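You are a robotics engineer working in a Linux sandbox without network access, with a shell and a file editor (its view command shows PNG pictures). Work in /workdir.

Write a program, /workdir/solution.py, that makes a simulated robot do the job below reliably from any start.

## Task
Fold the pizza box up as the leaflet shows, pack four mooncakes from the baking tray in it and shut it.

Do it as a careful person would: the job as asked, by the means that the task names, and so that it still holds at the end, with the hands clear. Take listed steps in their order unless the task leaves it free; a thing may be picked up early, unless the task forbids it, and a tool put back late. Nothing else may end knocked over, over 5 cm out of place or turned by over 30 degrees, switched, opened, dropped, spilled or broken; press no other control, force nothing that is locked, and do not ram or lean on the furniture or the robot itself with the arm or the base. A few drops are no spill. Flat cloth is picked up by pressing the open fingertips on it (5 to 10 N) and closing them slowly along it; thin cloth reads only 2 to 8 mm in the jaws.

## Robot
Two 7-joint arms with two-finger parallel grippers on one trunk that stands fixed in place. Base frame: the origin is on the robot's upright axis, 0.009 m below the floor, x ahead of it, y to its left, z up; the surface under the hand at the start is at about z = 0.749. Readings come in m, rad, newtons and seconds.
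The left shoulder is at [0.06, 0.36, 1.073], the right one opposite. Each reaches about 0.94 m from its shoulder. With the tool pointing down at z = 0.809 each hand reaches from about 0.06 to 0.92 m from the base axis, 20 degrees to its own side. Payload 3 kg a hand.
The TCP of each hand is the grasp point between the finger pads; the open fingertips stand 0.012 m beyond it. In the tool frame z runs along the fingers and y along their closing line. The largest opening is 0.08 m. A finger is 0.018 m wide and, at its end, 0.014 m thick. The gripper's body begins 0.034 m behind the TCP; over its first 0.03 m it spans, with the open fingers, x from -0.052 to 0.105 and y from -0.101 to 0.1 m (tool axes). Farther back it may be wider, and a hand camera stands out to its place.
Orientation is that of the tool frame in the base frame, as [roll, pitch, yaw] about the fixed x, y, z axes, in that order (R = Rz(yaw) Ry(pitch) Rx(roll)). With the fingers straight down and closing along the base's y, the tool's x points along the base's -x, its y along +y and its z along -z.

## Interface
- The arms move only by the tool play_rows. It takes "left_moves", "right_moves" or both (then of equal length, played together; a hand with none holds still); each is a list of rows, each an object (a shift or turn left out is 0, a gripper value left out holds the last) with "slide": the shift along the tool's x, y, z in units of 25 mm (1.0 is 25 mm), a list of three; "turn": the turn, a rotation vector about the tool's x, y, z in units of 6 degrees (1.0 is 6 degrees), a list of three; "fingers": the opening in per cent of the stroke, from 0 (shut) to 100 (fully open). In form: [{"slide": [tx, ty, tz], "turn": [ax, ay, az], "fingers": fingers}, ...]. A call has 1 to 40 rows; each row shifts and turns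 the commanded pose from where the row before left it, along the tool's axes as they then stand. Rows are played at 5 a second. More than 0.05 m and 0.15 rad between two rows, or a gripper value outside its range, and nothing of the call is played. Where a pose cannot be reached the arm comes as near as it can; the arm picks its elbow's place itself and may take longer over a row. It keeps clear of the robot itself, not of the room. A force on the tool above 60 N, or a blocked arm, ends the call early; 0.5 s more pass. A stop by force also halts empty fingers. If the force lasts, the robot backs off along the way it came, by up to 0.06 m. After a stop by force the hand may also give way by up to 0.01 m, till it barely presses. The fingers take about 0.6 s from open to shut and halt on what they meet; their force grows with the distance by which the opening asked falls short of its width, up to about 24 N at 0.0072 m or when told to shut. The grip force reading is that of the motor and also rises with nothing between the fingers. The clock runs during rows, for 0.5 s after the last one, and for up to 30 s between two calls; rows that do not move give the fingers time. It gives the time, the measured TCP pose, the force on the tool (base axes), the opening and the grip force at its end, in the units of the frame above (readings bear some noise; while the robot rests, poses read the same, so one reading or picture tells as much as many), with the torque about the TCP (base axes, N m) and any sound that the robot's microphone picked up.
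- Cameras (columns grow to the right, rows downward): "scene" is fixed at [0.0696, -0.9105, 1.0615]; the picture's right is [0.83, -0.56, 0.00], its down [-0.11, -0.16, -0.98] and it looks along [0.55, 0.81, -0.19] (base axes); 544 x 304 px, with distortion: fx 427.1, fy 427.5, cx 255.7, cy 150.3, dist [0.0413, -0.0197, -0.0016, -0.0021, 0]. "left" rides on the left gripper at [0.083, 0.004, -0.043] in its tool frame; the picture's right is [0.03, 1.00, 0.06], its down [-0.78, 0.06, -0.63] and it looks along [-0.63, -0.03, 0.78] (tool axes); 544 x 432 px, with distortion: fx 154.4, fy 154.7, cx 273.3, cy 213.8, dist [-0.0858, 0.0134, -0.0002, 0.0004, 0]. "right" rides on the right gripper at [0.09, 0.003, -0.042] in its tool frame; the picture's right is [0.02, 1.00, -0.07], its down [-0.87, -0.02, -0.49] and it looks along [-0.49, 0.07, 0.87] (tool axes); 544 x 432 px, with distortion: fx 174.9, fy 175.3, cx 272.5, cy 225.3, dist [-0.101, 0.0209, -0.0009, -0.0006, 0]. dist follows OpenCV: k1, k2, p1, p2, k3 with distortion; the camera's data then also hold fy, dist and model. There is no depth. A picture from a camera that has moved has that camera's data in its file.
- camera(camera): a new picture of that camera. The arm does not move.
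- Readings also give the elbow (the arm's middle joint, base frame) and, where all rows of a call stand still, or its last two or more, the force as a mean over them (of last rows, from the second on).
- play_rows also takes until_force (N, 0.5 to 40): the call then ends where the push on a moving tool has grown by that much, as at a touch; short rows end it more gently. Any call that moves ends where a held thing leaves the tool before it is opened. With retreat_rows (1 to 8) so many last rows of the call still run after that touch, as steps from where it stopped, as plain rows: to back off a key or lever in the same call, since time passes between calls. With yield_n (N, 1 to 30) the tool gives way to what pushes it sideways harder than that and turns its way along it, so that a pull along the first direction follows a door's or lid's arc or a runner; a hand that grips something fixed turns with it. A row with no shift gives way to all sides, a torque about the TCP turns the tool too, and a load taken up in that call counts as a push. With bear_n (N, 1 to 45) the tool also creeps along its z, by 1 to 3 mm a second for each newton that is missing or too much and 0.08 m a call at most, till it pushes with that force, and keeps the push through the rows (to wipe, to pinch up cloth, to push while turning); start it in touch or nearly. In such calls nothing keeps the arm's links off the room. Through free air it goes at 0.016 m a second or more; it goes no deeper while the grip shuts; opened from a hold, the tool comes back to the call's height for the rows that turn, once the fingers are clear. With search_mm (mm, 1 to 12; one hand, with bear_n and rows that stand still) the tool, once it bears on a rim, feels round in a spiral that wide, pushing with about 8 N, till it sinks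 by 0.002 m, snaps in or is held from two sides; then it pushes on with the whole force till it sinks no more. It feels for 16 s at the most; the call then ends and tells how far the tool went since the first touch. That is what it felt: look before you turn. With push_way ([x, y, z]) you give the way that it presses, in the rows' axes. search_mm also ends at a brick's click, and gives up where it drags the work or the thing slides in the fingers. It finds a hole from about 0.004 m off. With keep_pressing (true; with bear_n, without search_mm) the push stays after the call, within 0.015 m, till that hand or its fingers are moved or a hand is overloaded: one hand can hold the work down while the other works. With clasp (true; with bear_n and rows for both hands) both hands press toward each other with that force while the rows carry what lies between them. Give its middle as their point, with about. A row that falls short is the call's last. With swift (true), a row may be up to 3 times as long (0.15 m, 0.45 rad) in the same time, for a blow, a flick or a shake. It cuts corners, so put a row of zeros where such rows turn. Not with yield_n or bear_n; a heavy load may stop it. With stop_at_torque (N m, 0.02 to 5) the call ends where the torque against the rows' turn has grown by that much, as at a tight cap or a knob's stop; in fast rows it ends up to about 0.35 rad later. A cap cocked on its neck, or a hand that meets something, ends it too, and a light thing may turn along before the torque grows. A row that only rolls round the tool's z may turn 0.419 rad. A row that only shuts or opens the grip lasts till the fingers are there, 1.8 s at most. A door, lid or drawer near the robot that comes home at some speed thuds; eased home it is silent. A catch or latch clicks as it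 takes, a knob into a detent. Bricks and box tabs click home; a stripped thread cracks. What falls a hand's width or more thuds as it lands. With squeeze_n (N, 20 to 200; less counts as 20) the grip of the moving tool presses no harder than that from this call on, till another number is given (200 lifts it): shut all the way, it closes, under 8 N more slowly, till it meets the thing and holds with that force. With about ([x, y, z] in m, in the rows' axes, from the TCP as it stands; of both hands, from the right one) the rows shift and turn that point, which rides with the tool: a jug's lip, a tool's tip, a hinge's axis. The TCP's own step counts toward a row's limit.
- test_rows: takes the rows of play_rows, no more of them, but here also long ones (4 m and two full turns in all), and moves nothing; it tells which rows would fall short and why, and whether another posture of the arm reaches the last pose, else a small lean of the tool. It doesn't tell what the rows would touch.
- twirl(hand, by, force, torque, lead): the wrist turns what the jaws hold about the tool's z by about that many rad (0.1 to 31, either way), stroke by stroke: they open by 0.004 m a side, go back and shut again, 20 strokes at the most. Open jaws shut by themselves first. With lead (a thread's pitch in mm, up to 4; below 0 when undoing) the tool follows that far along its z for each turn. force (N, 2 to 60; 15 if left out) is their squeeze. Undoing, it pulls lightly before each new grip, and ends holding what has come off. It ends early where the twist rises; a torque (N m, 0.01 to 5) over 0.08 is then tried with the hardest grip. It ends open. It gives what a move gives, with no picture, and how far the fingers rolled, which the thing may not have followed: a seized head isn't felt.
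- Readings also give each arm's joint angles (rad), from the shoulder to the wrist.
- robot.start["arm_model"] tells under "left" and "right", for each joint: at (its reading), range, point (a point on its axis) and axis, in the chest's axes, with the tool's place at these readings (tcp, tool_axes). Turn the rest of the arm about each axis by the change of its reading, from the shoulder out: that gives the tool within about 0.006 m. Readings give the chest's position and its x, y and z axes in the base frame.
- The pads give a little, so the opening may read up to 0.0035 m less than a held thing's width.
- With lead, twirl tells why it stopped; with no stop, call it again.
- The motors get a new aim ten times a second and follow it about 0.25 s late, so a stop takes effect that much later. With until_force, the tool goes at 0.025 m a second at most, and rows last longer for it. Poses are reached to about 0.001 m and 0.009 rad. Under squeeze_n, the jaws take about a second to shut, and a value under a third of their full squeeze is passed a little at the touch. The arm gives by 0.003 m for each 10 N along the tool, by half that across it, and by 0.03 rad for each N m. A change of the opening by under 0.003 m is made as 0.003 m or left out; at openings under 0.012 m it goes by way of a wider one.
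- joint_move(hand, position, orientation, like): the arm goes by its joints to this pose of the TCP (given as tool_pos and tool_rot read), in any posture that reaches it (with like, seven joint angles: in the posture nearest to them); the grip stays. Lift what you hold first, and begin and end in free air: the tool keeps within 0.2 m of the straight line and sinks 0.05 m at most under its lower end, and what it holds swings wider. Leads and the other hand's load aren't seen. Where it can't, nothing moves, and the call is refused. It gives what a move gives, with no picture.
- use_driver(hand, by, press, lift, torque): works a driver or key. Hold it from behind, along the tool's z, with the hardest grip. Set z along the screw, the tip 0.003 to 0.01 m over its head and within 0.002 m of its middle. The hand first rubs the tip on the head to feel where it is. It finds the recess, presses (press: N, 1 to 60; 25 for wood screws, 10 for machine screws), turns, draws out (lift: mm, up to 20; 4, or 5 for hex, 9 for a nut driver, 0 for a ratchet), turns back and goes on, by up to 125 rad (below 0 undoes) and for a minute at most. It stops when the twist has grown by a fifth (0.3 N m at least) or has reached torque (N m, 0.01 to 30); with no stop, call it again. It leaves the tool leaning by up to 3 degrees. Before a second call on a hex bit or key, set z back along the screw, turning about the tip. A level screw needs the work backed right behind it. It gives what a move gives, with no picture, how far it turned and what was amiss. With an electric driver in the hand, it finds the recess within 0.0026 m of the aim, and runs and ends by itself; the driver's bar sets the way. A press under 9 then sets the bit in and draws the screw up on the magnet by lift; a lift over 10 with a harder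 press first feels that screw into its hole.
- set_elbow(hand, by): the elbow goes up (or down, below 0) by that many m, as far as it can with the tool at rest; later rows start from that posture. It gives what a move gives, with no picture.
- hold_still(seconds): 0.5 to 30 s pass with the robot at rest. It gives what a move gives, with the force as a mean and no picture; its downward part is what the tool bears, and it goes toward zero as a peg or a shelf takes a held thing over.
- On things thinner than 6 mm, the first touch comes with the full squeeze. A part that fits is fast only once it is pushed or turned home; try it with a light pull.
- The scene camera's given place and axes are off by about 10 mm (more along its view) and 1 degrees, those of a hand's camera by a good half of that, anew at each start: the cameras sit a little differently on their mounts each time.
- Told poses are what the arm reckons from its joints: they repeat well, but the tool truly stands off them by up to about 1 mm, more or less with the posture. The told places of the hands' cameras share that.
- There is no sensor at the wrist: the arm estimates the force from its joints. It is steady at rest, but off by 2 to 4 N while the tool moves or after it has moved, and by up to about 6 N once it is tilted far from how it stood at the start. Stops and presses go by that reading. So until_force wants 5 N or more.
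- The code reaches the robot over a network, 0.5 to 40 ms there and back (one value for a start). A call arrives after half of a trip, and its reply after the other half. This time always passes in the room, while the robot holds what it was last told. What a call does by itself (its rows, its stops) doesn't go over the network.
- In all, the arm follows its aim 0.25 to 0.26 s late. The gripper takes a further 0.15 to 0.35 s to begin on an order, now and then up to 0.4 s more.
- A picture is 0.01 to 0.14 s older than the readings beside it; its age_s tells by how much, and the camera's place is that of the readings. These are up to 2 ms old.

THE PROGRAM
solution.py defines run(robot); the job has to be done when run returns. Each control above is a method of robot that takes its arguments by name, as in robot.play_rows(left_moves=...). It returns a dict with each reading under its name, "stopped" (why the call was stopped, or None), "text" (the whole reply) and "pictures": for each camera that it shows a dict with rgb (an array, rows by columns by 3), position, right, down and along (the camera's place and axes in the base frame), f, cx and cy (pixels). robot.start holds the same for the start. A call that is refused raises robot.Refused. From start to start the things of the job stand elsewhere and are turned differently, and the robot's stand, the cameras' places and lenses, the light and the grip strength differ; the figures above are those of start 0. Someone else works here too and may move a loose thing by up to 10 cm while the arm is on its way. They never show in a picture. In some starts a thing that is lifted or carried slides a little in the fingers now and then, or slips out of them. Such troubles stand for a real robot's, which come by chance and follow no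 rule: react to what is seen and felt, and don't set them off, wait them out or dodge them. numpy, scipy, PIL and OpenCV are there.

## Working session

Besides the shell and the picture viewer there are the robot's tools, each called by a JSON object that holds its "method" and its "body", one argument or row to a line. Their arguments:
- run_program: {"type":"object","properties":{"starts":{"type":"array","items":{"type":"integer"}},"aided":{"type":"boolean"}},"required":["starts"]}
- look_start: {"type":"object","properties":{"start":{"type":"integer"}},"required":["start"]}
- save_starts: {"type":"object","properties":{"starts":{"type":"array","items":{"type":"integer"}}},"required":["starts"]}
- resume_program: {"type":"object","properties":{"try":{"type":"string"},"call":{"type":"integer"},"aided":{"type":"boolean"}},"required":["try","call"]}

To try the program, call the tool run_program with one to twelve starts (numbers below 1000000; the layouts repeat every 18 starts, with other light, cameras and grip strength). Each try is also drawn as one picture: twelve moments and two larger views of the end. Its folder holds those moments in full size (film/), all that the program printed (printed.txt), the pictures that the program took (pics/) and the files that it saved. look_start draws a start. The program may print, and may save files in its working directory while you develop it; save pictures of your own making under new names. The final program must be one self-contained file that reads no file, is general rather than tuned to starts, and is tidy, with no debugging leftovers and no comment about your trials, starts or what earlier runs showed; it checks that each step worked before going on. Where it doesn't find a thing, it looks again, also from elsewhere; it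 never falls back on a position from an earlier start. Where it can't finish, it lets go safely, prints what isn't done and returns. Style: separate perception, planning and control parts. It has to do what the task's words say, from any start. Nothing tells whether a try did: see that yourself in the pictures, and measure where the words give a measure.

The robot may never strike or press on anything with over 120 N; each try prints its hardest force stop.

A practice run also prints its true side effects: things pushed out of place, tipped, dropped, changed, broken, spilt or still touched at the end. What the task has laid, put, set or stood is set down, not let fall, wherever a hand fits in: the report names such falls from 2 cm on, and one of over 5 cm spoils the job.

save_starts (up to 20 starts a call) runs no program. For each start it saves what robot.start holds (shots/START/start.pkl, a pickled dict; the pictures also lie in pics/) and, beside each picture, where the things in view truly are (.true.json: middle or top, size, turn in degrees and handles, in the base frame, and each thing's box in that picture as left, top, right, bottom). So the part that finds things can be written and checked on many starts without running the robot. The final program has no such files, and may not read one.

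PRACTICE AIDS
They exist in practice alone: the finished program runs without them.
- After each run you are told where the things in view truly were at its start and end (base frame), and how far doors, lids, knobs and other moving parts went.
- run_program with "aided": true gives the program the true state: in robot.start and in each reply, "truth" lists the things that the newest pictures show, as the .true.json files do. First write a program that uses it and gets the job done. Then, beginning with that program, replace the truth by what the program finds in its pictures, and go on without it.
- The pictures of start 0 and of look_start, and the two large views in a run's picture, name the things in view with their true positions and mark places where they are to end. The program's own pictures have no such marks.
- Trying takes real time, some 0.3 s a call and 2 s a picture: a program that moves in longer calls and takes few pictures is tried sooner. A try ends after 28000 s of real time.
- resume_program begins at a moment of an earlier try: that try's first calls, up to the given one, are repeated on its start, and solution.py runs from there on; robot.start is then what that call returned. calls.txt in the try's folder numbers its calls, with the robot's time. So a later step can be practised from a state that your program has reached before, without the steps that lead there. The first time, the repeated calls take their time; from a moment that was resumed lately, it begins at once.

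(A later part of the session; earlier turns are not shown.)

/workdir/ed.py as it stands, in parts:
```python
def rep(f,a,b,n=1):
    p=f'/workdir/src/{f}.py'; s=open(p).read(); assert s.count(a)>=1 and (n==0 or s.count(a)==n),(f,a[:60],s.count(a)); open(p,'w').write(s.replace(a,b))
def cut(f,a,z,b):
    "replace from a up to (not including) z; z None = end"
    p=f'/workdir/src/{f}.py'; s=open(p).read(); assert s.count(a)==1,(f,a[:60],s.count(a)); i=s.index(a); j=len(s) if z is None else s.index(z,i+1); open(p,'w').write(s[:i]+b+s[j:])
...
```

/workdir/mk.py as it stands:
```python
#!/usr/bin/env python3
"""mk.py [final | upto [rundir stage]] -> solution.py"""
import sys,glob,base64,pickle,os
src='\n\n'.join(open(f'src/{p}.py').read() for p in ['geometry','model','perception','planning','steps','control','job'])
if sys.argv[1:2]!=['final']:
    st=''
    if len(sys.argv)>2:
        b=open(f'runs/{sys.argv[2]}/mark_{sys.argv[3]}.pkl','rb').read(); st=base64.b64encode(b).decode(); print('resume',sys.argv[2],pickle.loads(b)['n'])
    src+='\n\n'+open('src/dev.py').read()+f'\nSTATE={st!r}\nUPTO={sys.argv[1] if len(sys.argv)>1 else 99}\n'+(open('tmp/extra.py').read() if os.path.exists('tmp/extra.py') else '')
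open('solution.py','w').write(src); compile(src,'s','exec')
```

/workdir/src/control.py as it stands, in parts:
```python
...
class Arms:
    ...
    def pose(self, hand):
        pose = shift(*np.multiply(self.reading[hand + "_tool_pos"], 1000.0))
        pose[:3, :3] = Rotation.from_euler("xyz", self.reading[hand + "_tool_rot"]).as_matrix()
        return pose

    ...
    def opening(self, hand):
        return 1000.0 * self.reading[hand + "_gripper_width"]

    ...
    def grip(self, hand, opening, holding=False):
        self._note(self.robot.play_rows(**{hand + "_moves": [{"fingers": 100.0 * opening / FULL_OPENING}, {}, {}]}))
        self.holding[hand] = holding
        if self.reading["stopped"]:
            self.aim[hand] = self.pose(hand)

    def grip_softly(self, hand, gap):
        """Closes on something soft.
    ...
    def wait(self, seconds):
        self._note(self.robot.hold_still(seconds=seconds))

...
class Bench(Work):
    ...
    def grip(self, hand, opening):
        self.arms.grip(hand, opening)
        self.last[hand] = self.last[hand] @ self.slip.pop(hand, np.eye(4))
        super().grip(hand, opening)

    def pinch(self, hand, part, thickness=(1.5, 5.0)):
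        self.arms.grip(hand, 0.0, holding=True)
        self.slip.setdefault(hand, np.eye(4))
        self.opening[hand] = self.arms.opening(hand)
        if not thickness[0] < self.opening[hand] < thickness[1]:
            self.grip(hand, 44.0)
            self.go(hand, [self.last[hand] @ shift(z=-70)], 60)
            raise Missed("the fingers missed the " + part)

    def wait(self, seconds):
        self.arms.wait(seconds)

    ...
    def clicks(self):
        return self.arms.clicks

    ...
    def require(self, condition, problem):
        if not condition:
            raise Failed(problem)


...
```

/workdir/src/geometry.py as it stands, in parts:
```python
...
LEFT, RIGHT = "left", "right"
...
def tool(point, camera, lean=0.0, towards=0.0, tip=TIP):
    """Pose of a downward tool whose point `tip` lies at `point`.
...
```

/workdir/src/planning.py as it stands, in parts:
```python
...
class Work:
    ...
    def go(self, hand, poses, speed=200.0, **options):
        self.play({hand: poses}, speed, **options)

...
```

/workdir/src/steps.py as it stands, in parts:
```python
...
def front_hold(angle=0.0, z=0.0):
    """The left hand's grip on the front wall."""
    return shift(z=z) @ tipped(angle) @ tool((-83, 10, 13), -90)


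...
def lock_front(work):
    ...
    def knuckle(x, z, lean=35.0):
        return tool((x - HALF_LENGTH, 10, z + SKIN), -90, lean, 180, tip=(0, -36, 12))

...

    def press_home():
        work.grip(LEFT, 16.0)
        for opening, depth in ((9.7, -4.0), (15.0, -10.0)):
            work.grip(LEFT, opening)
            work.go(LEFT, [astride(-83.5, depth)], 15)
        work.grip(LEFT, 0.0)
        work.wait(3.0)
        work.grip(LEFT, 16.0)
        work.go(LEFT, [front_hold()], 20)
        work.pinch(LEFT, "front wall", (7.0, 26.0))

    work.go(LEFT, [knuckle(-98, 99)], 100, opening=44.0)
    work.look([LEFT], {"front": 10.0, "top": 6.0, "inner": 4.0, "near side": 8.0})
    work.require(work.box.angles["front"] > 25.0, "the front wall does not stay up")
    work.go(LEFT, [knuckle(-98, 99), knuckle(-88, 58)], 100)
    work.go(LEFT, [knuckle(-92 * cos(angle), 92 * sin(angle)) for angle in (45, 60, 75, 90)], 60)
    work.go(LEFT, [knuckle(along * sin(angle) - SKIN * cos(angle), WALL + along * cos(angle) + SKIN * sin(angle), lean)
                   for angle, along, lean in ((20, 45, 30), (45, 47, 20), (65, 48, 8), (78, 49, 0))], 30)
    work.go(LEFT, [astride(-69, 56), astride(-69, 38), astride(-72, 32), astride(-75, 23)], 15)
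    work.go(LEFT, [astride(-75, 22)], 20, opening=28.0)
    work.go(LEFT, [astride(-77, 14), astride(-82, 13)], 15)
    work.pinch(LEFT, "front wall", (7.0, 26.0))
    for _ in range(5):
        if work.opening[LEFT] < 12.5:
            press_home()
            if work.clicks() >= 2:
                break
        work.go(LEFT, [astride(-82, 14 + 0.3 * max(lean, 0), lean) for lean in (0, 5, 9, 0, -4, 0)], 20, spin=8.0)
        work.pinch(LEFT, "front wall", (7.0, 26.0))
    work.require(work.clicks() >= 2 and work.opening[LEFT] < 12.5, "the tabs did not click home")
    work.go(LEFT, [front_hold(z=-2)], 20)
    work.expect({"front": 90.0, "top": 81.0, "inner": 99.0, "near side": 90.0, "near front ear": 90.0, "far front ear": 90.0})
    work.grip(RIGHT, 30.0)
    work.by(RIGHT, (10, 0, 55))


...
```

{"method": "resume_program", "body": {
  "try": "090_start30",
  "call": 136,
  "aided": true
}}

```text
start 30: the program ran to its end; ended at 282 s after 12 calls; force stops 0; side effects: cake box front is still touched; cake box inner is still touched; cake box left side is still touched; picture: runs/092_start30/film.png
truly, at the start (base frame, m): pizza box middle [0.549, -0.17, 0.736], turned -159.0 degrees; mooncake middle [0.648, 0.081, 0.749], turned -164.0 degrees; pizza box inside top [0.549, -0.171, 0.738], turned -159.0 degrees; mooncake middle [0.596, 0.189, 0.749], turned 63.0 degrees; mooncake middle [0.697, 0.206, 0.749], turned 19.0 degrees; mooncake middle [0.559, 0.13, 0.749], turned 106.0 degrees; pizza box back wall middle [0.589, -0.273, 0.736], turned to -0.0 degrees (shut 90.0, open 0.0); pizza box left back ear middle [0.687, -0.234, 0.736], turned to 0.0 degrees (shut 90.0, open 0.0); pizza box lid middle [0.627, -0.371, 0.736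], turned to 0.0 degrees (shut 90.0, open 0.0); pizza box left lid wing middle [0.718, -0.339, 0.736], turned to 0.0 degrees (shut 90.0, open 0.0); pizza box left side middle [0.647, -0.131, 0.736], turned to 0.0 degrees (shut 90.0, open 0.0); pizza box right back ear middle [0.491, -0.311, 0.736], turned to 0.0 degrees (shut 90.0, open 0.0); pizza box right lid wing middle [0.54, -0.409, 0.736], turned to 0.0 degrees (shut 90.0, open 0.0); pizza box lid flap middle [0.664, -0.465, 0.736], turned to 0.0 degrees (shut 90.0, open 0.0); pizza box right side middle [0.45, -0.208, 0.736], turned to 0.0 degrees (shut 90.0, open 0.0); box leaflet middle [0.941, -0.18, 0.867], turned -90.0 degrees
truly, at the end (base frame, m): pizza box middle [0.514, -0.283, 0.741], turned 168.0 degrees; mooncake middle [0.648, 0.081, 0.749], turned -164.0 degrees; pizza box inside top [0.513, -0.284, 0.742], turned 168.0 degrees; mooncake middle [0.596, 0.189, 0.749], turned 63.0 degrees; mooncake middle [0.697, 0.206, 0.749], turned 19.0 degrees; mooncake middle [0.559, 0.13, 0.749], turned 106.0 degrees; pizza box front wall middle [0.533, -0.199, 0.767], turned to 89.8 degrees (shut 90.0, open 0.0); pizza box inner wall middle [0.532, -0.205, 0.768], turned to 105.3 degrees (shut 90.0, open 0.0); pizza box wall top middle [0.533, -0.203, 0.791], turned to 75.0 degrees (shut 90.0, open 0.0); pizza box left front ear middle [0.583, -0.213, 0.764], turned to 89.6 degrees (shut 90.0, open 0.0); pizza box left back ear middle [0.569, -0.408, 0.76], turned to 0.9 degrees (shut 90.0, open 0.0); pizza box left side middle [0.593, -0.301, 0.762], turned to 91.2 degrees (shut 90.0, open 0.0); pizza box right front ear middle [0.481, -0.19, 0.769], turned to 89.6 degrees (shut 90.0, open 0.0); pizza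 box back wall middle [0.49, -0.391, 0.739], turned to 1.3 degrees (shut 90.0, open 0.0); pizza box right side middle [0.434, -0.266, 0.768], turned to 88.6 degrees (shut 90.0, open 0.0); pizza box left lid wing middle [0.559, -0.517, 0.736], turned to 1.4 degrees (shut 90.0, open 0.0)
truly, parts that move: pizza box back wall turns from 90 (shut) to 0 (open) degrees: -0 at the start, -0.6 to 13.9 on the way, 1.3 at the end; pizza box left back ear turns from 90 (shut) to 0 (open) degrees: 0 at the start, 0 to 0.9 on the way, 0.9 at the end; pizza box lid turns from 90 (shut) to 0 (open) degrees: 0 at the start, 0 to 0 on the way, -0 at the end; pizza box left lid wing turns from 90 (shut) to 0 (open) degrees: 0 at the start, 0 to 1.4 on the way, 1.4 at the end; pizza box left side turns from 90 (shut) to 0 (open) degrees: 0 at the start, 0 to 98.9 on the way, 91.2 at the end; pizza box right back ear turns from 90 (shut) to 0 (open) degrees: 0 at the start, -6.6 to 0 on the way, -0.8 at the end; pizza box right lid wing turns from 90 (shut) to 0 (open) degrees: 0 at the start, 0 to 0 on the way, 0 at the end; pizza box lid flap turns from 90 (shut) to 0 (open) degrees: 0 at the start, 0 to 0 on the way, 0 at the end
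done 140 l -83,10,13 e -0.8,-0.0,-1.8 F 1,1,-2 w9.3/27.1 #1,1,6 y1 t2 LS91 RS89 LFE90 RFE90 FW90 WT75 IW105
```

```bash
cd /workdir && ./lk 092
```

```text
== 6 lock the inner wall 128 [ 513.3 -282.1 -102.8]
130 l -80,10,14 e -0.6,0.1,-0.2 F 1,0,3 w28 #1,-0,1 WT72 IW90
131 l -79,10,7 e -0.1,0.2,0.5 F 1,-1,6 w28.1/0.9 #1,-0,1 WT73 IW90
132 l -79,11,6 e 0.5,0.6,5.4 F 0,-2,13 w28.1/0.8 #1,-0,1 WT83 IW80
133 l -78,11,5 e 0.8,0.7,10.9 F -3,-8,24 w28 #1,-0,1 WT87 IW76
134 wait #1,-0,1 WT88 IW75
135 l -82,10,10 e -0.3,-0.0,-3.3 F 5,3,-2 w28.6/2.2 #-0,-0,5 t2 WT82 IW83
136 l -82,9,11 e 0.1,-0.5,-2.7 F 5,3,1 w17.3/26.3 #-2,-1,4 t2 WT76 IW94
137 l -83,10,12 e -0.7,-0.1,-2.5 F -1,0,-1 w9.3/27.0 #1,1,5 y1 t2 WT75 IW105
138 l -83,10,12 e -0.7,-0.1,-2.4 F -0,1,-2 w9.3/26.9 #1,1,5 y1 t2 WT75 IW105
139 l -83,10,12 e -0.5,-0.2,-2.0 F -0,1,-2 w9.3/27.3 #1,-0,6 y1 t2 WT75 IW105
140 l -83,10,13 e -0.8,-0.0,-1.8 F 1,1,-2 w9.3/27.1 #1,1,6 y1 t2 WT75 IW105
```

```bash
cd /workdir && cat > tmp/extra.py <<'EOF'
def lock_front(work):
    a=work.arms; a.wait(0.5); a.aim[LEFT]=a.pose(LEFT)
    def astride(x, z, lean=0.0): return tool((x, 10, z), -90, lean, 180)
    for gap in (8.0,):
        work.grip(LEFT,20.0)
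        work.go(LEFT,[astride(-83.5,8)],15)
        a.grip_softly(LEFT,gap); a.holding[LEFT]=False
        for z in (0,-4,-8,-12): work.go(LEFT,[astride(-83.5,z)],15)
        work.wait(1.0)
        work.grip(LEFT,15.0)
        work.wait(2.0)
        work.go(LEFT,[front_hold()],15)
        work.pinch(LEFT, "front wall", (7.0, 26.0))
EOF
./mk.py 6 090_start30 6
```

```text
resume 090_start30 128
```

{"method": "resume_program", "body": {
  "try": "090_start30",
  "call": 137,
  "aided": true
}}

```text
start 30: the program ran to its end; ended at 282 s after 15 calls; force stops 0; side effects: cake box front is still touched; cake box inner is still touched; cake box left side is still touched; picture: runs/093_start30/film.png
truly, at the start (base frame, m): pizza box middle [0.549, -0.17, 0.736], turned -159.0 degrees; mooncake middle [0.648, 0.081, 0.749], turned -164.0 degrees; pizza box inside top [0.549, -0.171, 0.738], turned -159.0 degrees; mooncake middle [0.596, 0.189, 0.749], turned 63.0 degrees; mooncake middle [0.697, 0.206, 0.749], turned 19.0 degrees; mooncake middle [0.559, 0.13, 0.749], turned 106.0 degrees; pizza box back wall middle [0.589, -0.273, 0.736], turned to -0.0 degrees (shut 90.0, open 0.0); pizza box left back ear middle [0.687, -0.234, 0.736], turned to 0.0 degrees (shut 90.0, open 0.0); pizza box lid middle [0.627, -0.371, 0.736], turned to 0.0 degrees (shut 90.0, open 0.0); pizza box left lid wing middle [0.718, -0.339, 0.736], turned to 0.0 degrees (shut 90.0, open 0.0); pizza box left side middle [0.647, -0.131, 0.736], turned to 0.0 degrees (shut 90.0, open 0.0); pizza box right back ear middle [0.491, -0.311, 0.736], turned to 0.0 degrees (shut 90.0, open 0.0); pizza box right lid wing middle [0.54, -0.409, 0.736], turned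 to 0.0 degrees (shut 90.0, open 0.0); pizza box lid flap middle [0.664, -0.465, 0.736], turned to 0.0 degrees (shut 90.0, open 0.0); pizza box right side middle [0.45, -0.208, 0.736], turned to 0.0 degrees (shut 90.0, open 0.0); box leaflet middle [0.941, -0.18, 0.867], turned -90.0 degrees
truly, at the end (base frame, m): pizza box middle [0.514, -0.283, 0.736], turned 167.0 degrees; pizza box inside top [0.513, -0.285, 0.738], turned 167.0 degrees; mooncake middle [0.559, 0.13, 0.749], turned 106.0 degrees; pizza box front wall middle [0.533, -0.199, 0.76], turned to 90.0 degrees (shut 90.0, open 0.0); pizza box inner wall middle [0.531, -0.205, 0.761], turned to 97.6 degrees (shut 90.0, open 0.0); pizza box wall top middle [0.532, -0.202, 0.785], turned to 83.0 degrees (shut 90.0, open 0.0); pizza box left back ear middle [0.569, -0.409, 0.76], turned to 0.9 degrees (shut 90.0, open 0.0); pizza box left side middle [0.593, -0.301, 0.76], turned to 89.5 degrees (shut 90.0, open 0.0); pizza box right front ear middle [0.481, -0.19, 0.761], turned to 89.6 degrees (shut 90.0, open 0.0); pizza box back wall middle [0.489, -0.391, 0.736], turned to 0.0 degrees (shut 90.0, open 0.0); pizza box right side middle [0.434, -0.265, 0.76], turned to 89.0 degrees (shut 90.0, open 0.0); pizza box left lid wing middle [0.559, -0.518, 0.737], turned to 1.4 degrees (shut 90.0, open 0.0); pizza box right back ear middle [0.409, -0.373, 0.76], turned to -0.8 degrees (shut 90.0, open 0.0); pizza box lid middle [0.466, -0.494, 0.736], turned to -0.0 degrees (shut 90.0, open 0.0); pizza box right lid wing middle [0.372, -0.476, 0.736], turned to 0.6 degrees (shut 90.0, open 0.0); baking tray middle [0.632, 0.159, 0.741], turned 164.0 degrees
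truly, parts that move: pizza box back wall turns from 90 (shut) to 0 (open) degrees: -0 at the start, -0 to -0 on the way, 0 at the end; pizza box left back ear turns from 90 (shut) to 0 (open) degrees: 0 at the start, 0 to 0.9 on the way, 0.9 at the end; pizza box lid turns from 90 (shut) to 0 (open) degrees: 0 at the start, 0 to 0 on the way, -0 at the end; pizza box left lid wing turns from 90 (shut) to 0 (open) degrees: 0 at the start, 0 to 1.4 on the way, 1.4 at the end; pizza box left side turns from 90 (shut) to 0 (open) degrees: 0 at the start, 0 to 89.6 on the way, 89.5 at the end; pizza box right back ear turns from 90 (shut) to 0 (open) degrees: 0 at the start, -0.8 to 0 on the way, -0.8 at the end; pizza box right lid wing turns from 90 (shut) to 0 (open) degrees: 0 at the start, 0 to 0.6 on the way, 0.6 at the end; pizza box lid flap turns from 90 (shut) to 0 (open) degrees: 0 at the start, 0 to 0 on the way, 0 at the end
done 143 l -82,10,13 e 0.8,-0.2,-0.5 F -5,-4,3 w9.3/27.1 #1,1,1 y-0 t0 LS90 RS89 LFE~86 RFE90 FW90 WT83 IW98
```

```bash
cd /workdir && ./lk 093
```

```text
== 6 lock the inner wall 128 [ 513.3 -282.1 -102.8]
130 l -81,10,14 e 0.8,0.8,0.7 F 1,-0,3 w20 #1,-0,1 WT65 IW104
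131 l -83,11,9 e 0.4,0.8,0.6 F 2,-0,3 w20 #1,-0,1 WT67 IW106
132 l -83,11,8 e 0.8,0.9,0.1 F 1,1,1 w17 #1,-0,1 WT67 IW108
133 l -82,11,9 e 1.2,0.9,0.3 F 2,1,1 w21.1/0.9 #1,-0,1 WT66 IW106
134 l -83,11,8 e 0.5,0.8,-0.4 F -0,0,1 w9.3/3.4 #-0,-0,1 WT67 IW113
135 l -83,11,7 e 0.4,1.4,6.9 F -4,-4,13 w9.5/3.8 #-0,-0,1 WT68 IW112
136 l -83,11,7 e 0.6,1.4,10.6 F -6,-8,19 w10.0/4.6 #-0,-0,1 WT70 IW109
137 l -82,11,6 e 1.2,1.1,14.0 F -10,-13,28 w10.4/6.2 #1,-0,1 WT74 IW105
138 l -82,12,6 e 1.6,1.4,17.5 F -11,-14,32 w10.8/7.1 #1,-0,1 WT79 IW100
139 wait #1,-0,1 WT80 IW99
140 l -83,13,6 e 0.9,2.5,17.6 F -0,-1,1 w15 #1,1,1 WT80 IW99
141 wait #1,1,1 WT80 IW99
142 l -82,10,13 e 1.2,0.2,-0.4 F -1,-0,1 w15 #1,1,1 WT83 IW96
143 l -82,10,13 e 0.8,-0.2,-0.5 F -5,-4,3 w9.3/27.1 #1,1,1 WT83 IW98
```

```bash
cd /workdir && grep -c click runs/093_start30/log.txt runs/092_start30/log.txt; grep click runs/090_start3[123]/log.txt | cut -c1-260; cat lg; for s in 26 31 32 33 38 45 46 47; do echo "-- $s"; ./lk 090_start$s | sed -n '9,30p' | cut -c1-100; done
```

```text
runs/093_start30/log.txt:0
runs/092_start30/log.txt:0
runs/090_start31/log.txt:136 l -83,10,15 e -1.4,0.4,0.9 F -3,1,3 w9.5/22.9 #1,-0,1 y1 t0 LS90 RS89 LFE90 RFE90 FW90 WT82 IW99 heard: click, click
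runs/090_start32/log.txt:136 l -82,11,5 e 1.1,1.3,9.2 F -7,-3,15 w9.9/3.4 #1,-0,1 y-0 t0 LS89 RS89 LFE90 RFE90 FW90 WT82 IW98 heard: click, click
runs/090_start33/log.txt:138 l -83,11,14 e -0.6,0.9,0.4 F 2,-2,4 w9.3/30.7 #1,1,1 y0 t0 LS90 RS89 LFE90 RFE90 FW90 WT81 IW99 heard: click, click
#!/bin/bash
# lg run from to
sed -n "/== $2 /,/== ${3:-999} /p" /workdir/runs/$(ls /workdir/runs | grep "^$1" | head -1)/log.txt | sed 's/ t0 / /; s/ y-\?0 / /; s/[A-Z]*~-\?[0-9]* \?//g; s/[LR]BE8[5-9] \?//g' | cut -c1-${4:-190}
-- 26
133 l -80,10,14 e 1.5,-0.0,0.8 F 3,-1,2 w29 #1,0,1 y1 RS87 WT64 IW98
134 l -83,10,12 e -1.4,0.1,-1.1 F -3,-1,-1 w9.0/57.9 #-0,-0,1 y1 WT65 IW115
135 l -81,11,13 e 0.8,0.6,0.4 F 4,0,-2 w16 #-0,-0,1 WT59 IW110
136 l -83,10,14 e -0.8,0.3,0.6 F 1,-0,2 w9.5/4.3 #1,0,1 y1 WT59 IW119
137 l -83,12,7 e 0.7,1.7,11.2 F -4,-5,21 w9.7/4.5 #1,0,1 WT62 IW117
138 l -82,12,8 e 1.0,1.5,12.1 F 2,1,1 w16 #1,0,1 WT60 IW114
139 l -81,12,7 e 2.3,1.9,16.7 F -3,-7,30 w15 #1,0,1 WT70 IW103
140 l -83,12,7 e 1.0,2.0,16.5 F -6,-11,31 w10.9/58.1 #1,0,1 WT70 IW107
141 wait #1,0,1 WT71 IW109
142 l -84,12,7 e -0.3,1.9,17.2 F 1,-2,1 w16 #-0,-0,1 WT66 IW108
143 l -82,10,12 e 1.0,0.3,-1.0 F 4,0,-3 w16 #-1,1,1 WT64 IW108
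144 l -84,10,12 e -0.7,0.1,-0.7 F -2,-1,-1 w9.0/58.1 #-1,1,1 WT64 IW116
145 l -82,11,14 e -0.3,1.0,-0.5 F 1,-2,-5 w8.8/58.6 #1,1,2 t1 WT62 IW118
146 l -82,11,13 e -0.3,0.6,-0.6 F 1,-1,-4 w8.8/58.0 #1,1,2 y1 WT62 IW118
147 l -81,10,13 e 0.7,0.5,-0.6 F 4,-1,-3 w16 #-1,1,1 WT60 IW111
148 l -83,11,13 e -1.3,0.5,-0.7 F -1,-4,0 w9.0/22.2 #0,1,1 WT61 IW119
149 l -83,12,7 e 0.7,2.0,11.1 F -6,-6,20 w9.7/5.7 #0,1,1 WT66 IW114
150 l -83,12,8 e 0.8,1.7,11.5 F 3,-2,2 w16 #0,1,1 WT64 IW111
151 l -81,12,7 e 2.3,1.7,16.7 F -6,-12,31 w15 #0,1,1 WT70 IW104
152 l -83,12,7 e 1.0,2.3,16.5 F -12,-16,36 w10.7/58.6 #0,1,1 WT70 IW107
153 wait #0,1,1 WT71 IW109
154 l -81,12,5 e 2.2,2.2,14.5 F -7,-9,28 w16 #0,1,1 WT88 IW92 heard: click, click
-- 31
134 l -81,10,15 e 1.3,0.1,2.0 F 5,0,5 w29 #-2,0,1 y1 WT97 IW61
135 l -81,11,15 e 0.7,0.7,2.1 F 2,1,6 w18 #-3,-0,1 WT79 IW87
136 l -83,10,15 e -1.4,0.4,0.9 F -3,1,3 w9.5/22.9 #1,-0,1 y1 WT82 IW99 heard: click, click
137 l -84,10,15 e -1.5,0.3,0.9 F -4,0,2 w9.5/23.1 #-0,-1,1 y1 WT82 IW99
138 l -83,11,13 e -0.5,0.8,-0.7 F -1,0,-0 w16 #-0,-1,1 y1 WT81 IW98
139 l -83,11,13 e -1.0,0.7,-0.7 F -4,-1,0 w10.1/3.1 #-0,-1,1 y1 WT81 IW98
140 l -83,11,5 e 0.6,1.3,9.4 F -7,-5,18 w10.6/4.0 #-0,-1,1 y1 WT83 IW96
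141 l -82,12,5 e 1.6,1.9,8.7 F -5,-5,18 w15 #-1,0,1 y1 WT88 IW91
142 l -82,12,5 e 1.8,2.0,14.7 F -8,-10,29 w15 #-1,0,1 y1 WT89 IW90
143 l -83,13,5 e 0.5,2.6,14.7 F -8,-7,29 w9.5/22.8 #0,1,1 y1 WT91 IW90
144 wait #0,1,1 y1 WT91 IW90
145 l -84,12,5 e -0.5,2.2,14.8 F -0,-0,0 w16 #-1,0,1 y1 WT90 IW89
146 l -83,10,12 e 0.0,-0.2,-1.0 F -1,1,-1 w16 #-0,-1,1 y1 WT90 IW89
147 l -83,10,12 e -0.3,-0.2,-1.1 F -3,0,-1 w9.5/23.1 #-0,-1,1 y1 WT90 IW90
148 l -83,10,12 e -0.3,-0.1,0.9 F -4,-1,3 w9.5/23.7 #-0,-1,1 y1 WT90 IW90
149 r 51,81,17 e 0.6,0.4,3.0 F 1,-1,-1 w30 #1,-0,1 y1 
150 r 61,81,71 e 0.5,-0.2,2.5 F -0,-1,-1 w30 #1,-0,1 y1 
== 7 fold the back ears in 150 [ 445.4 -315.5 -108.5]
-- 32
132 l -80,11,15 e 1.9,0.5,2.2 F 1,2,2 w27 #-1,-0,1 WT97 IW61
133 l -82,10,16 e -0.4,0.2,2.7 F -4,-1,3 w9.3/45.9 #1,-0,1 WT73 IW107
134 l -82,11,16 e -0.2,0.4,2.7 F -2,0,-1 w16 #-0,-0,1 WT76 IW103
135 l -83,10,16 e -0.8,0.1,3.0 F -4,-1,-1 w9.9/3.3 #1,-0,1 WT78 IW101
136 l -82,11,5 e 1.1,1.3,9.2 F -7,-3,15 w9.9/3.4 #1,-0,1 WT82 IW98 heard: click, click
137 l -81,11,5 e 2.0,1.3,8.8 F -6,-3,14 w15 #1,-0,1 WT84 IW95
138 l -81,12,4 e 2.5,1.7,14.1 F -8,-5,23 w15 #1,1,1 WT89 IW90
139 l -82,13,4 e 1.5,2.4,14.3 F -8,-2,23 w9.3/46.2 #1,1,1 WT91 IW89
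140 wait #1,1,1 WT91 IW89
141 l -83,12,4 e 0.4,1.9,14.3 F -2,-1,0 w16 #-0,-0,1 WT90 IW89
142 l -83,10,13 e 0.3,0.0,-0.3 F -2,-1,-2 w16 #-0,-0,1 WT90 IW89
143 l -83,10,13 e -0.1,0.1,-0.3 F -3,-1,-1 w9.3/46.0 #1,-0,1 WT91 IW90
144 l -83,10,13 e 0.4,0.5,1.7 F -4,-2,2 w9.3/46.1 #0,1,1 WT91 IW90
145 r 53,82,17 e -0.4,-0.1,2.6 F -0,0,-1 w30 #2,0,1 
146 r 63,82,72 e 0.1,0.1,2.4 F -0,-1,-0 w30 #1,1,1 
== 7 fold the back ears in 146 [ 531.2 -285.4 -100. ]
-- 33
136 l -80,11,14 e 1.5,0.8,1.8 F 5,-1,5 w29 #-0,1,1 WT97 IW62
137 l -80,11,14 e 1.6,1.3,1.9 F 3,-1,5 w18 #-2,0,1 y-1 WT79 IW86
138 l -83,11,14 e -0.6,0.9,0.4 F 2,-2,4 w9.3/30.7 #1,1,1 WT81 IW99 heard: click, click
139 l -83,11,14 e -0.8,1.0,0.4 F 1,-1,4 w9.3/30.4 #-0,1,1 WT81 IW99
140 l -83,11,14 e -0.7,0.9,0.4 F 0,-0,-0 w16 #1,1,1 WT81 IW98
141 l -83,11,14 e -0.5,1.0,0.4 F 1,0,-0 w9.9/3.2 #1,1,1 WT81 IW98
143 l -82,11,4 e 1.2,1.3,8.9 F -3,-6,17 w9.6/2.1 #1,1,1 WT84 IW96
144 l -82,12,4 e 1.1,1.4,9.0 F -1,-1,1 w15 #1,1,1 WT84 IW95
145 l -81,12,3 e 2.5,1.6,14.1 F -5,-8,25 w15 #1,1,1 WT89 IW90
146 l -82,12,3 e 1.5,2.1,14.1 F -6,-7,24 w9.3/31.0 #1,1,1 y-1 WT91 IW90
147 wait #2,1,2 y-1 WT91 IW90
148 l -82,12,4 e 1.2,2.0,14.2 F -0,-0,2 w16 #1,1,1 WT90 IW89
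149 l -83,10,13 e 0.3,-0.0,0.2 F -1,0,-1 w16 #1,1,1 WT90 IW89
150 l -82,10,12 e 0.5,0.0,-0.0 F -0,0,-1 w9.3/30.8 #1,1,1 WT90 IW90
151 l -82,10,12 e 0.6,0.3,2.0 F -1,-1,2 w9.3/30.7 #1,1,1 WT90 IW90
152 r 51,83,17 e 0.5,0.3,2.9 F -0,-1,1 w30 #1,1,1 
153 r 61,82,72 e -0.1,0.2,2.9 F 1,1,0 w30 #1,1,1 
== 7 fold the back ears in 153 [ 481.2 -283.9 -108.3]
-- 38
137 l -80,10,15 e 1.8,0.2,2.0 F 4,1,3 w29 #0,-0,2 WT97 IW61
138 l -82,10,15 e 0.1,-0.1,2.1 F -1,1,5 w9.0/57.7 #2,0,2 WT72 IW108
139 l -82,10,15 e 0.0,-0.4,2.3 F 2,-1,0 w16 #0,-0,2 WT72 IW99
140 l -82,10,15 e -0.4,-0.5,2.1 F -2,-1,-1 w9.4/4.8 #1,0,2 WT70 IW110
141 l -82,11,5 e 1.7,1.2,9.5 F -1,-2,16 w9.6/5.4 #2,0,2 WT81 IW99 heard: click, click
142 l -82,11,5 e 1.1,0.8,9.6 F 1,-1,1 w16 #1,-1,2 WT81 IW98
143 l -80,12,4 e 3.2,1.9,14.3 F -3,-5,25 w16 #1,0,2 WT88 IW91
144 l -82,12,5 e 1.5,2.3,14.7 F -4,-2,24 w9.2/57.8 #2,0,2 WT91 IW90
145 wait #2,0,2 WT91 IW90
146 l -82,13,5 e 1.2,2.8,14.8 F 1,1,0 w16 #1,0,2 WT90 IW89
147 l -82,9,13 e 1.1,-0.8,0.4 F -0,0,-2 w16 #1,-1,2 WT90 IW89
148 l -83,10,13 e -0.2,-0.3,0.5 F 1,0,-1 w9.2/57.8 #1,-1,2 WT90 IW91
149 l -83,10,13 e 0.1,-0.0,2.4 F -2,-3,3 w9.2/58.5 #1,0,2 WT90 IW91
150 r 51,82,17 e 0.9,1.2,2.7 F -0,0,0 w30 #2,0,2 
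151 r 59,80,69 e -0.3,-0.5,0.3 F 0,-0,-2 w30 #2,0,2 
== 7 fold the back ears in 151 [ 449.1 -284.8 -103. ]
-- 45
135 l -80,11,16 e 1.5,0.7,2.5 F 3,3,5 w27 #-1,-0,1 WT95 IW63
136 l -83,12,17 e -0.9,1.5,3.2 F -1,1,5 w9.2/43.3 #1,0,1 WT72 IW109
137 l -82,12,17 e -0.4,1.5,3.4 F 3,2,0 w16 #-1,-0,2 WT71 IW99
138 l -83,12,16 e -1.3,1.7,3.1 F -2,1,0 w9.6/3.8 #1,0,1 WT71 IW109
139 l -83,12,6 e 0.3,1.9,9.8 F -4,-3,19 w9.9/5.3 #1,0,2 WT81 IW99 heard: click, click
140 l -82,12,6 e 1.6,1.8,9.2 F -1,-3,16 w15 #1,0,1 WT84 IW95
141 l -81,12,5 e 2.0,2.2,14.6 F -5,-7,28 w15 #1,0,1 WT88 IW91
142 l -82,14,5 e 1.2,3.4,14.6 F -5,-5,25 w9.2/44.2 #1,2,2 WT91 IW90
143 wait #1,2,2 WT91 IW90
144 l -84,13,5 e -0.2,2.6,14.6 F 0,0,-0 w16 #-0,0,1 WT90 IW89
145 l -83,10,13 e -0.3,0.4,-0.2 F 1,-1,-0 w16 #-0,0,2 WT90 IW89
146 l -84,10,13 e -0.7,0.3,-0.3 F -2,-1,0 w9.2/43.9 #1,0,2 WT91 IW90
147 l -84,10,13 e -0.7,0.4,1.7 F -2,-1,4 w9.2/43.8 #1,0,2 WT91 IW90
148 r 50,82,16 e -0.3,0.2,2.6 F 2,1,0 w30 #1,0,1 
149 r 60,82,72 e -1.0,0.1,3.1 F -0,1,-1 w30 #1,0,1 
== 7 fold the back ears in 149 [ 494.8 -241.4 -102.9]
-- 46
133 l -78,10,17 e 0.0,0.0,0.0 F 2,1,6 w28 #-4,-0,1 WT97 IW53 stopped in row 5 (left hand): the held 
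134 l -83,11,18 e -4.8,0.8,0.5 F -7,-3,9 w9.4/31.1 #-1,1,1 WT73 IW107
135 l -81,11,16 e -2.8,0.3,-1.4 F -4,-1,4 w17 #-1,-0,1 WT78 IW101
136 l -82,11,15 e -4.8,0.2,-2.0 F -4,-1,4 w10.8/2.5 #-1,-0,1 y1 WT79 IW100
137 l -84,11,5 e -0.4,1.3,8.4 F -4,-4,22 w10.1/2.9 #-1,-0,1 y1 WT90 IW90 heard: click, click
138 l -85,11,5 e -1.9,0.9,8.5 F 0,1,5 w15 #-4,-1,1 WT90 IW90
139 l -83,12,5 e 0.2,1.9,14.4 F -7,-8,31 w15 #-3,-1,1 WT90 IW89
140 l -85,13,4 e -1.1,2.6,14.3 F -7,-5,29 w9.4/31.4 #-3,0,1 WT92 IW89
141 wait #-3,0,1 WT92 IW89
142 l -84,13,4 e -0.2,2.9,14.2 F -5,-6,28 w16 #-2,1,1 WT92 IW87
143 l -84,10,12 e -0.7,-0.3,-1.2 F 1,-0,2 w16 #-4,-0,1 WT92 IW87
144 l -85,10,12 e -2.2,-0.3,-1.2 F -2,-1,4 w9.4/31.8 #-3,0,1 WT92 IW88
145 l -85,10,12 e -2.2,-0.3,0.8 F -2,-2,8 w9.4/30.6 #-2,-1,1 WT92 IW88
146 r 48,81,16 e -0.3,-0.0,2.0 F -1,-2,-2 w30 #-1,-0,1 
147 r 58,81,71 e -0.7,-0.4,2.4 F 0,-1,0 w30 #-1,-0,1 
== 7 fold the back ears in 147 [ 507.9 -256.3 -106.8]
-- 47
133 l -81,11,14 e 1.3,0.6,1.4 F 3,-0,4 w28 #-2,-0,2 y-1 WT97 IW61
134 l -83,11,15 e -1.3,0.6,2.0 F -1,-2,5 w9.4/32.2 #-0,0,2 y-1 WT72 IW108
135 l -84,11,15 e -1.9,0.5,1.9 F 0,-1,0 w16 #-0,0,2 y-1 WT77 IW102
136 l -84,11,15 e -1.8,0.5,1.9 F 0,-1,0 w9.7/2.5 #-0,0,2 y-1 WT79 IW101
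137 l -83,13,5 e 0.6,2.6,9.5 F -4,-4,18 w9.7/2.6 #-0,0,2 y-1 WT82 IW98 heard: click, click
138 l -83,12,6 e -0.0,2.1,9.6 F -0,-1,1 w15 #-0,0,2 y-1 WT82 IW97
139 l -82,14,4 e 1.7,3.4,14.5 F -3,-6,26 w15 #-0,0,2 y-1 WT89 IW90
140 l -83,14,4 e 0.7,3.5,14.5 F -5,-6,26 w9.4/31.8 #1,1,2 y-1 WT91 IW89
141 wait #1,1,2 y-1 WT91 IW89
142 l -84,13,5 e -0.3,3.0,14.6 F 1,-0,1 w16 #-0,0,2 y-1 WT90 IW89
143 l -83,10,13 e 0.1,0.3,-0.2 F 1,-0,2 w16 #-0,0,2 y-1 WT90 IW89
144 l -83,10,13 e -0.2,0.2,-0.1 F -1,-1,2 w9.4/31.9 #-0,0,2 WT91 IW90
145 l -83,10,13 e -0.2,0.2,1.9 F -1,-2,6 w9.4/32.6 #-0,0,2 WT91 IW90
146 r 53,82,18 e -0.5,0.8,3.2 F -1,1,1 w30 #1,1,2 
147 r 62,81,72 e -1.3,0.7,2.8 F -0,2,0 w30 #1,1,2 
== 7 fold the back ears in 147 [ 520.6 -262.  -105.4]
```

```bash
cd /workdir && for d in runs/*_start30 runs/*_start12 runs/*_start26; do echo "$d first=$(grep -m1 == $d/log.txt 2>/dev/null| cut -c1-30) clicks=$(grep -c click $d/log.txt 2>/dev/null)"; grep click $d/log.txt 2>/dev/null | sed 's/[LR]BE-\?[0-9]* \?//g; s/\(LS\|RS\|LFE\|RFE\|FW\)\(88\|89\|90\|91\) //g' | cut -c1-150; done; cat runs/093_start30/calls.txt | tail -16
```

```text
runs/068_start30 first=== 0 find the things 0  clicks=1
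FAILED the tabs did not click home
runs/087_start30 first=== 6 lock the inner wall 125 [ clicks=1
138 l -81,11,6 e 0.7,1.0,13.6 F -6,-10,26 w13 #1,0,1 y-0 t0 WT80 IW99 heard: click, click
runs/088_start30 first=== 6 lock the inner wall 125 [ clicks=1
FAILED the tabs did not click home
runs/089_start30 first=== 6 lock the inner wall 125 [ clicks=1
136 l -83,11,15 e -0.6,0.8,0.7 F -2,-1,4 w9.3/26.9 #1,1,1 y-0 t0 WT80 IW100 heard: click, click
runs/090_start30 first=== 0 find the things 0  clicks=1
FAILED the tabs did not click home
runs/091_start30 first=== 6 lock the inner wall 128 [ clicks=0
runs/092_start30 first=== 6 lock the inner wall 128 [ clicks=0
runs/093_start30 first=== 6 lock the inner wall 128 [ clicks=0
runs/*_start12 first= clicks=
runs/068_start26 first=== 0 find the things 0  clicks=0
runs/090_start26 first=== 0 find the things 0  clicks=1
154 l -81,12,5 e 2.2,2.2,14.5 F -7,-9,28 w16 #0,1,1 y-0 t0 WT88 IW92 heard: click, click
137 259.9 s play_rows
138 260.9 s hold_still
139 262.5 s play_rows
140 263.4 s play_rows
141 264.9 s play_rows
142 266.3 s play_rows
143 267.8 s play_rows
144 268.9 s play_rows
145 269.9 s play_rows
146 270.8 s play_rows
147 271.7 s play_rows
148 273.3 s hold_still
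149 275.4 s play_rows
150 278.0 s hold_still
151 280.3 s play_rows
152 281.8 s play_rows
```

```bash
cd /workdir && rm tmp/extra.py && cat > tmp/e.py <<'EOF'
import sys; sys.path.insert(0,'/workdir')
from ed import *
cut('steps','    def press_home():','    work.go(LEFT, [knuckle(-98, 99)], 100, opening=44.0)','''    def flatten():
        work.pinch(LEFT, "front wall", (7.0, 26.0))
        for _ in range(3):
            if work.opening[LEFT] > 12.5:
                work.go(LEFT, [astride(-82, 14 + 0.3 * max(lean, 0), lean) for lean in (0, 5, 9, 0, -4, 0)], 20, spin=8.0)
                work.pinch(LEFT, "front wall", (7.0, 26.0))

    def press_home(gap):
        work.guide(LEFT, gap)
        work.go(LEFT, [astride(-83.5, -12)], 15)
        work.wait(1.0)
        work.grip(LEFT, 15.0)
        work.go(LEFT, [astride(-83.5, -10)], 15)
        work.grip(LEFT, 0.0)
        work.wait(3.0)
        work.grip(LEFT, 16.0)
        work.go(LEFT, [front_hold()], 20)

''')
cut('steps','    work.go(LEFT, [astride(-77, 14), astride(-82, 13)], 15)','    work.require(work.clicks() >= 2 and','''    work.go(LEFT, [astride(-77, 14), astride(-77, -7)], 15)
    work.wait(3.0)
    work.go(LEFT, [astride(-77, 13)], 15, opening=32.0)
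    work.go(LEFT, [astride(-82, 13)], 15)
    flatten()
    for gap in (9.0, 8.0, 9.0, 8.0, 7.0):
        press_home(gap)
        flatten()
        if work.clicks() >= 2:
            break
''')
rep('planning','''    def pinch(self, hand, part, thickness=(1.5, 5.0)):
        """Shuts''','''    def guide(self, hand, gap):
        """Closes the fingers so lightly on a part that they can still slide along it."""
        self.opening[hand] = gap

    def pinch(self, hand, part, thickness=(1.5, 5.0)):
        """Shuts''')
rep('control','''    def pinch(self, hand, part, thickness=(1.5, 5.0)):
''','''    def guide(self, hand, gap):
        self.grip(hand, gap + 10.0)
        self.arms.grip_softly(hand, gap)
        super().guide(hand, gap)

    def pinch(self, hand, part, thickness=(1.5, 5.0)):
''')
EOF
cat ed.py; python3 tmp/e.py; ./mk.py; sed -n '/^def lock_front/,/^def fold_back_ear/p' src/steps.py | tail -32
```

```text
def rep(f,a,b,n=1):
    p=f'/workdir/src/{f}.py'; s=open(p).read(); assert s.count(a)>=1 and (n==0 or s.count(a)==n),(f,a[:60],s.count(a)); open(p,'w').write(s.replace(a,b))
def cut(f,a,z,b):
    "replace from a up to (not including) z; z None = end"
    p=f'/workdir/src/{f}.py'; s=open(p).read(); assert s.count(a)==1,(f,a[:60],s.count(a)); i=s.index(a); j=len(s) if z is None else s.index(z,i+1); open(p,'w').write(s[:i]+b+s[j:])
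def add(f,b):
    open(f'/workdir/src/{f}.py','a').write(b)
        work.grip(LEFT, 0.0)
        work.wait(3.0)
        work.grip(LEFT, 16.0)
        work.go(LEFT, [front_hold()], 20)

    work.go(LEFT, [knuckle(-98, 99)], 100, opening=44.0)
    work.look([LEFT], {"front": 10.0, "top": 6.0, "inner": 4.0, "near side": 8.0})
    work.require(work.box.angles["front"] > 25.0, "the front wall does not stay up")
    work.go(LEFT, [knuckle(-98, 99), knuckle(-88, 58)], 100)
    work.go(LEFT, [knuckle(-92 * cos(angle), 92 * sin(angle)) for angle in (45, 60, 75, 90)], 60)
    work.go(LEFT, [knuckle(along * sin(angle) - SKIN * cos(angle), WALL + along * cos(angle) + SKIN * sin(angle), lean)
                   for angle, along, lean in ((20, 45, 30), (45, 47, 20), (65, 48, 8), (78, 49, 0))], 30)
    work.go(LEFT, [astride(-69, 56), astride(-69, 38), astride(-72, 32), astride(-75, 23)], 15)
    work.go(LEFT, [astride(-75, 22)], 20, opening=28.0)
    work.go(LEFT, [astride(-77, 14), astride(-77, -7)], 15)
    work.wait(3.0)
    work.go(LEFT, [astride(-77, 13)], 15, opening=32.0)
    work.go(LEFT, [astride(-82, 13)], 15)
    flatten()
    for gap in (9.0, 8.0, 9.0, 8.0, 7.0):
        press_home(gap)
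        flatten()
        if work.clicks() >= 2:
            break
    work.require(work.clicks() >= 2 and work.opening[LEFT] < 12.5, "the tabs did not click home")
    work.go(LEFT, [front_hold(z=-2)], 20)
    work.expect({"front": 90.0, "top": 81.0, "inner": 99.0, "near side": 90.0, "near front ear": 90.0, "far front ear": 90.0})
    work.grip(RIGHT, 30.0)
    work.by(RIGHT, (10, 0, 55))


def fold_back_ear(work, side):
```

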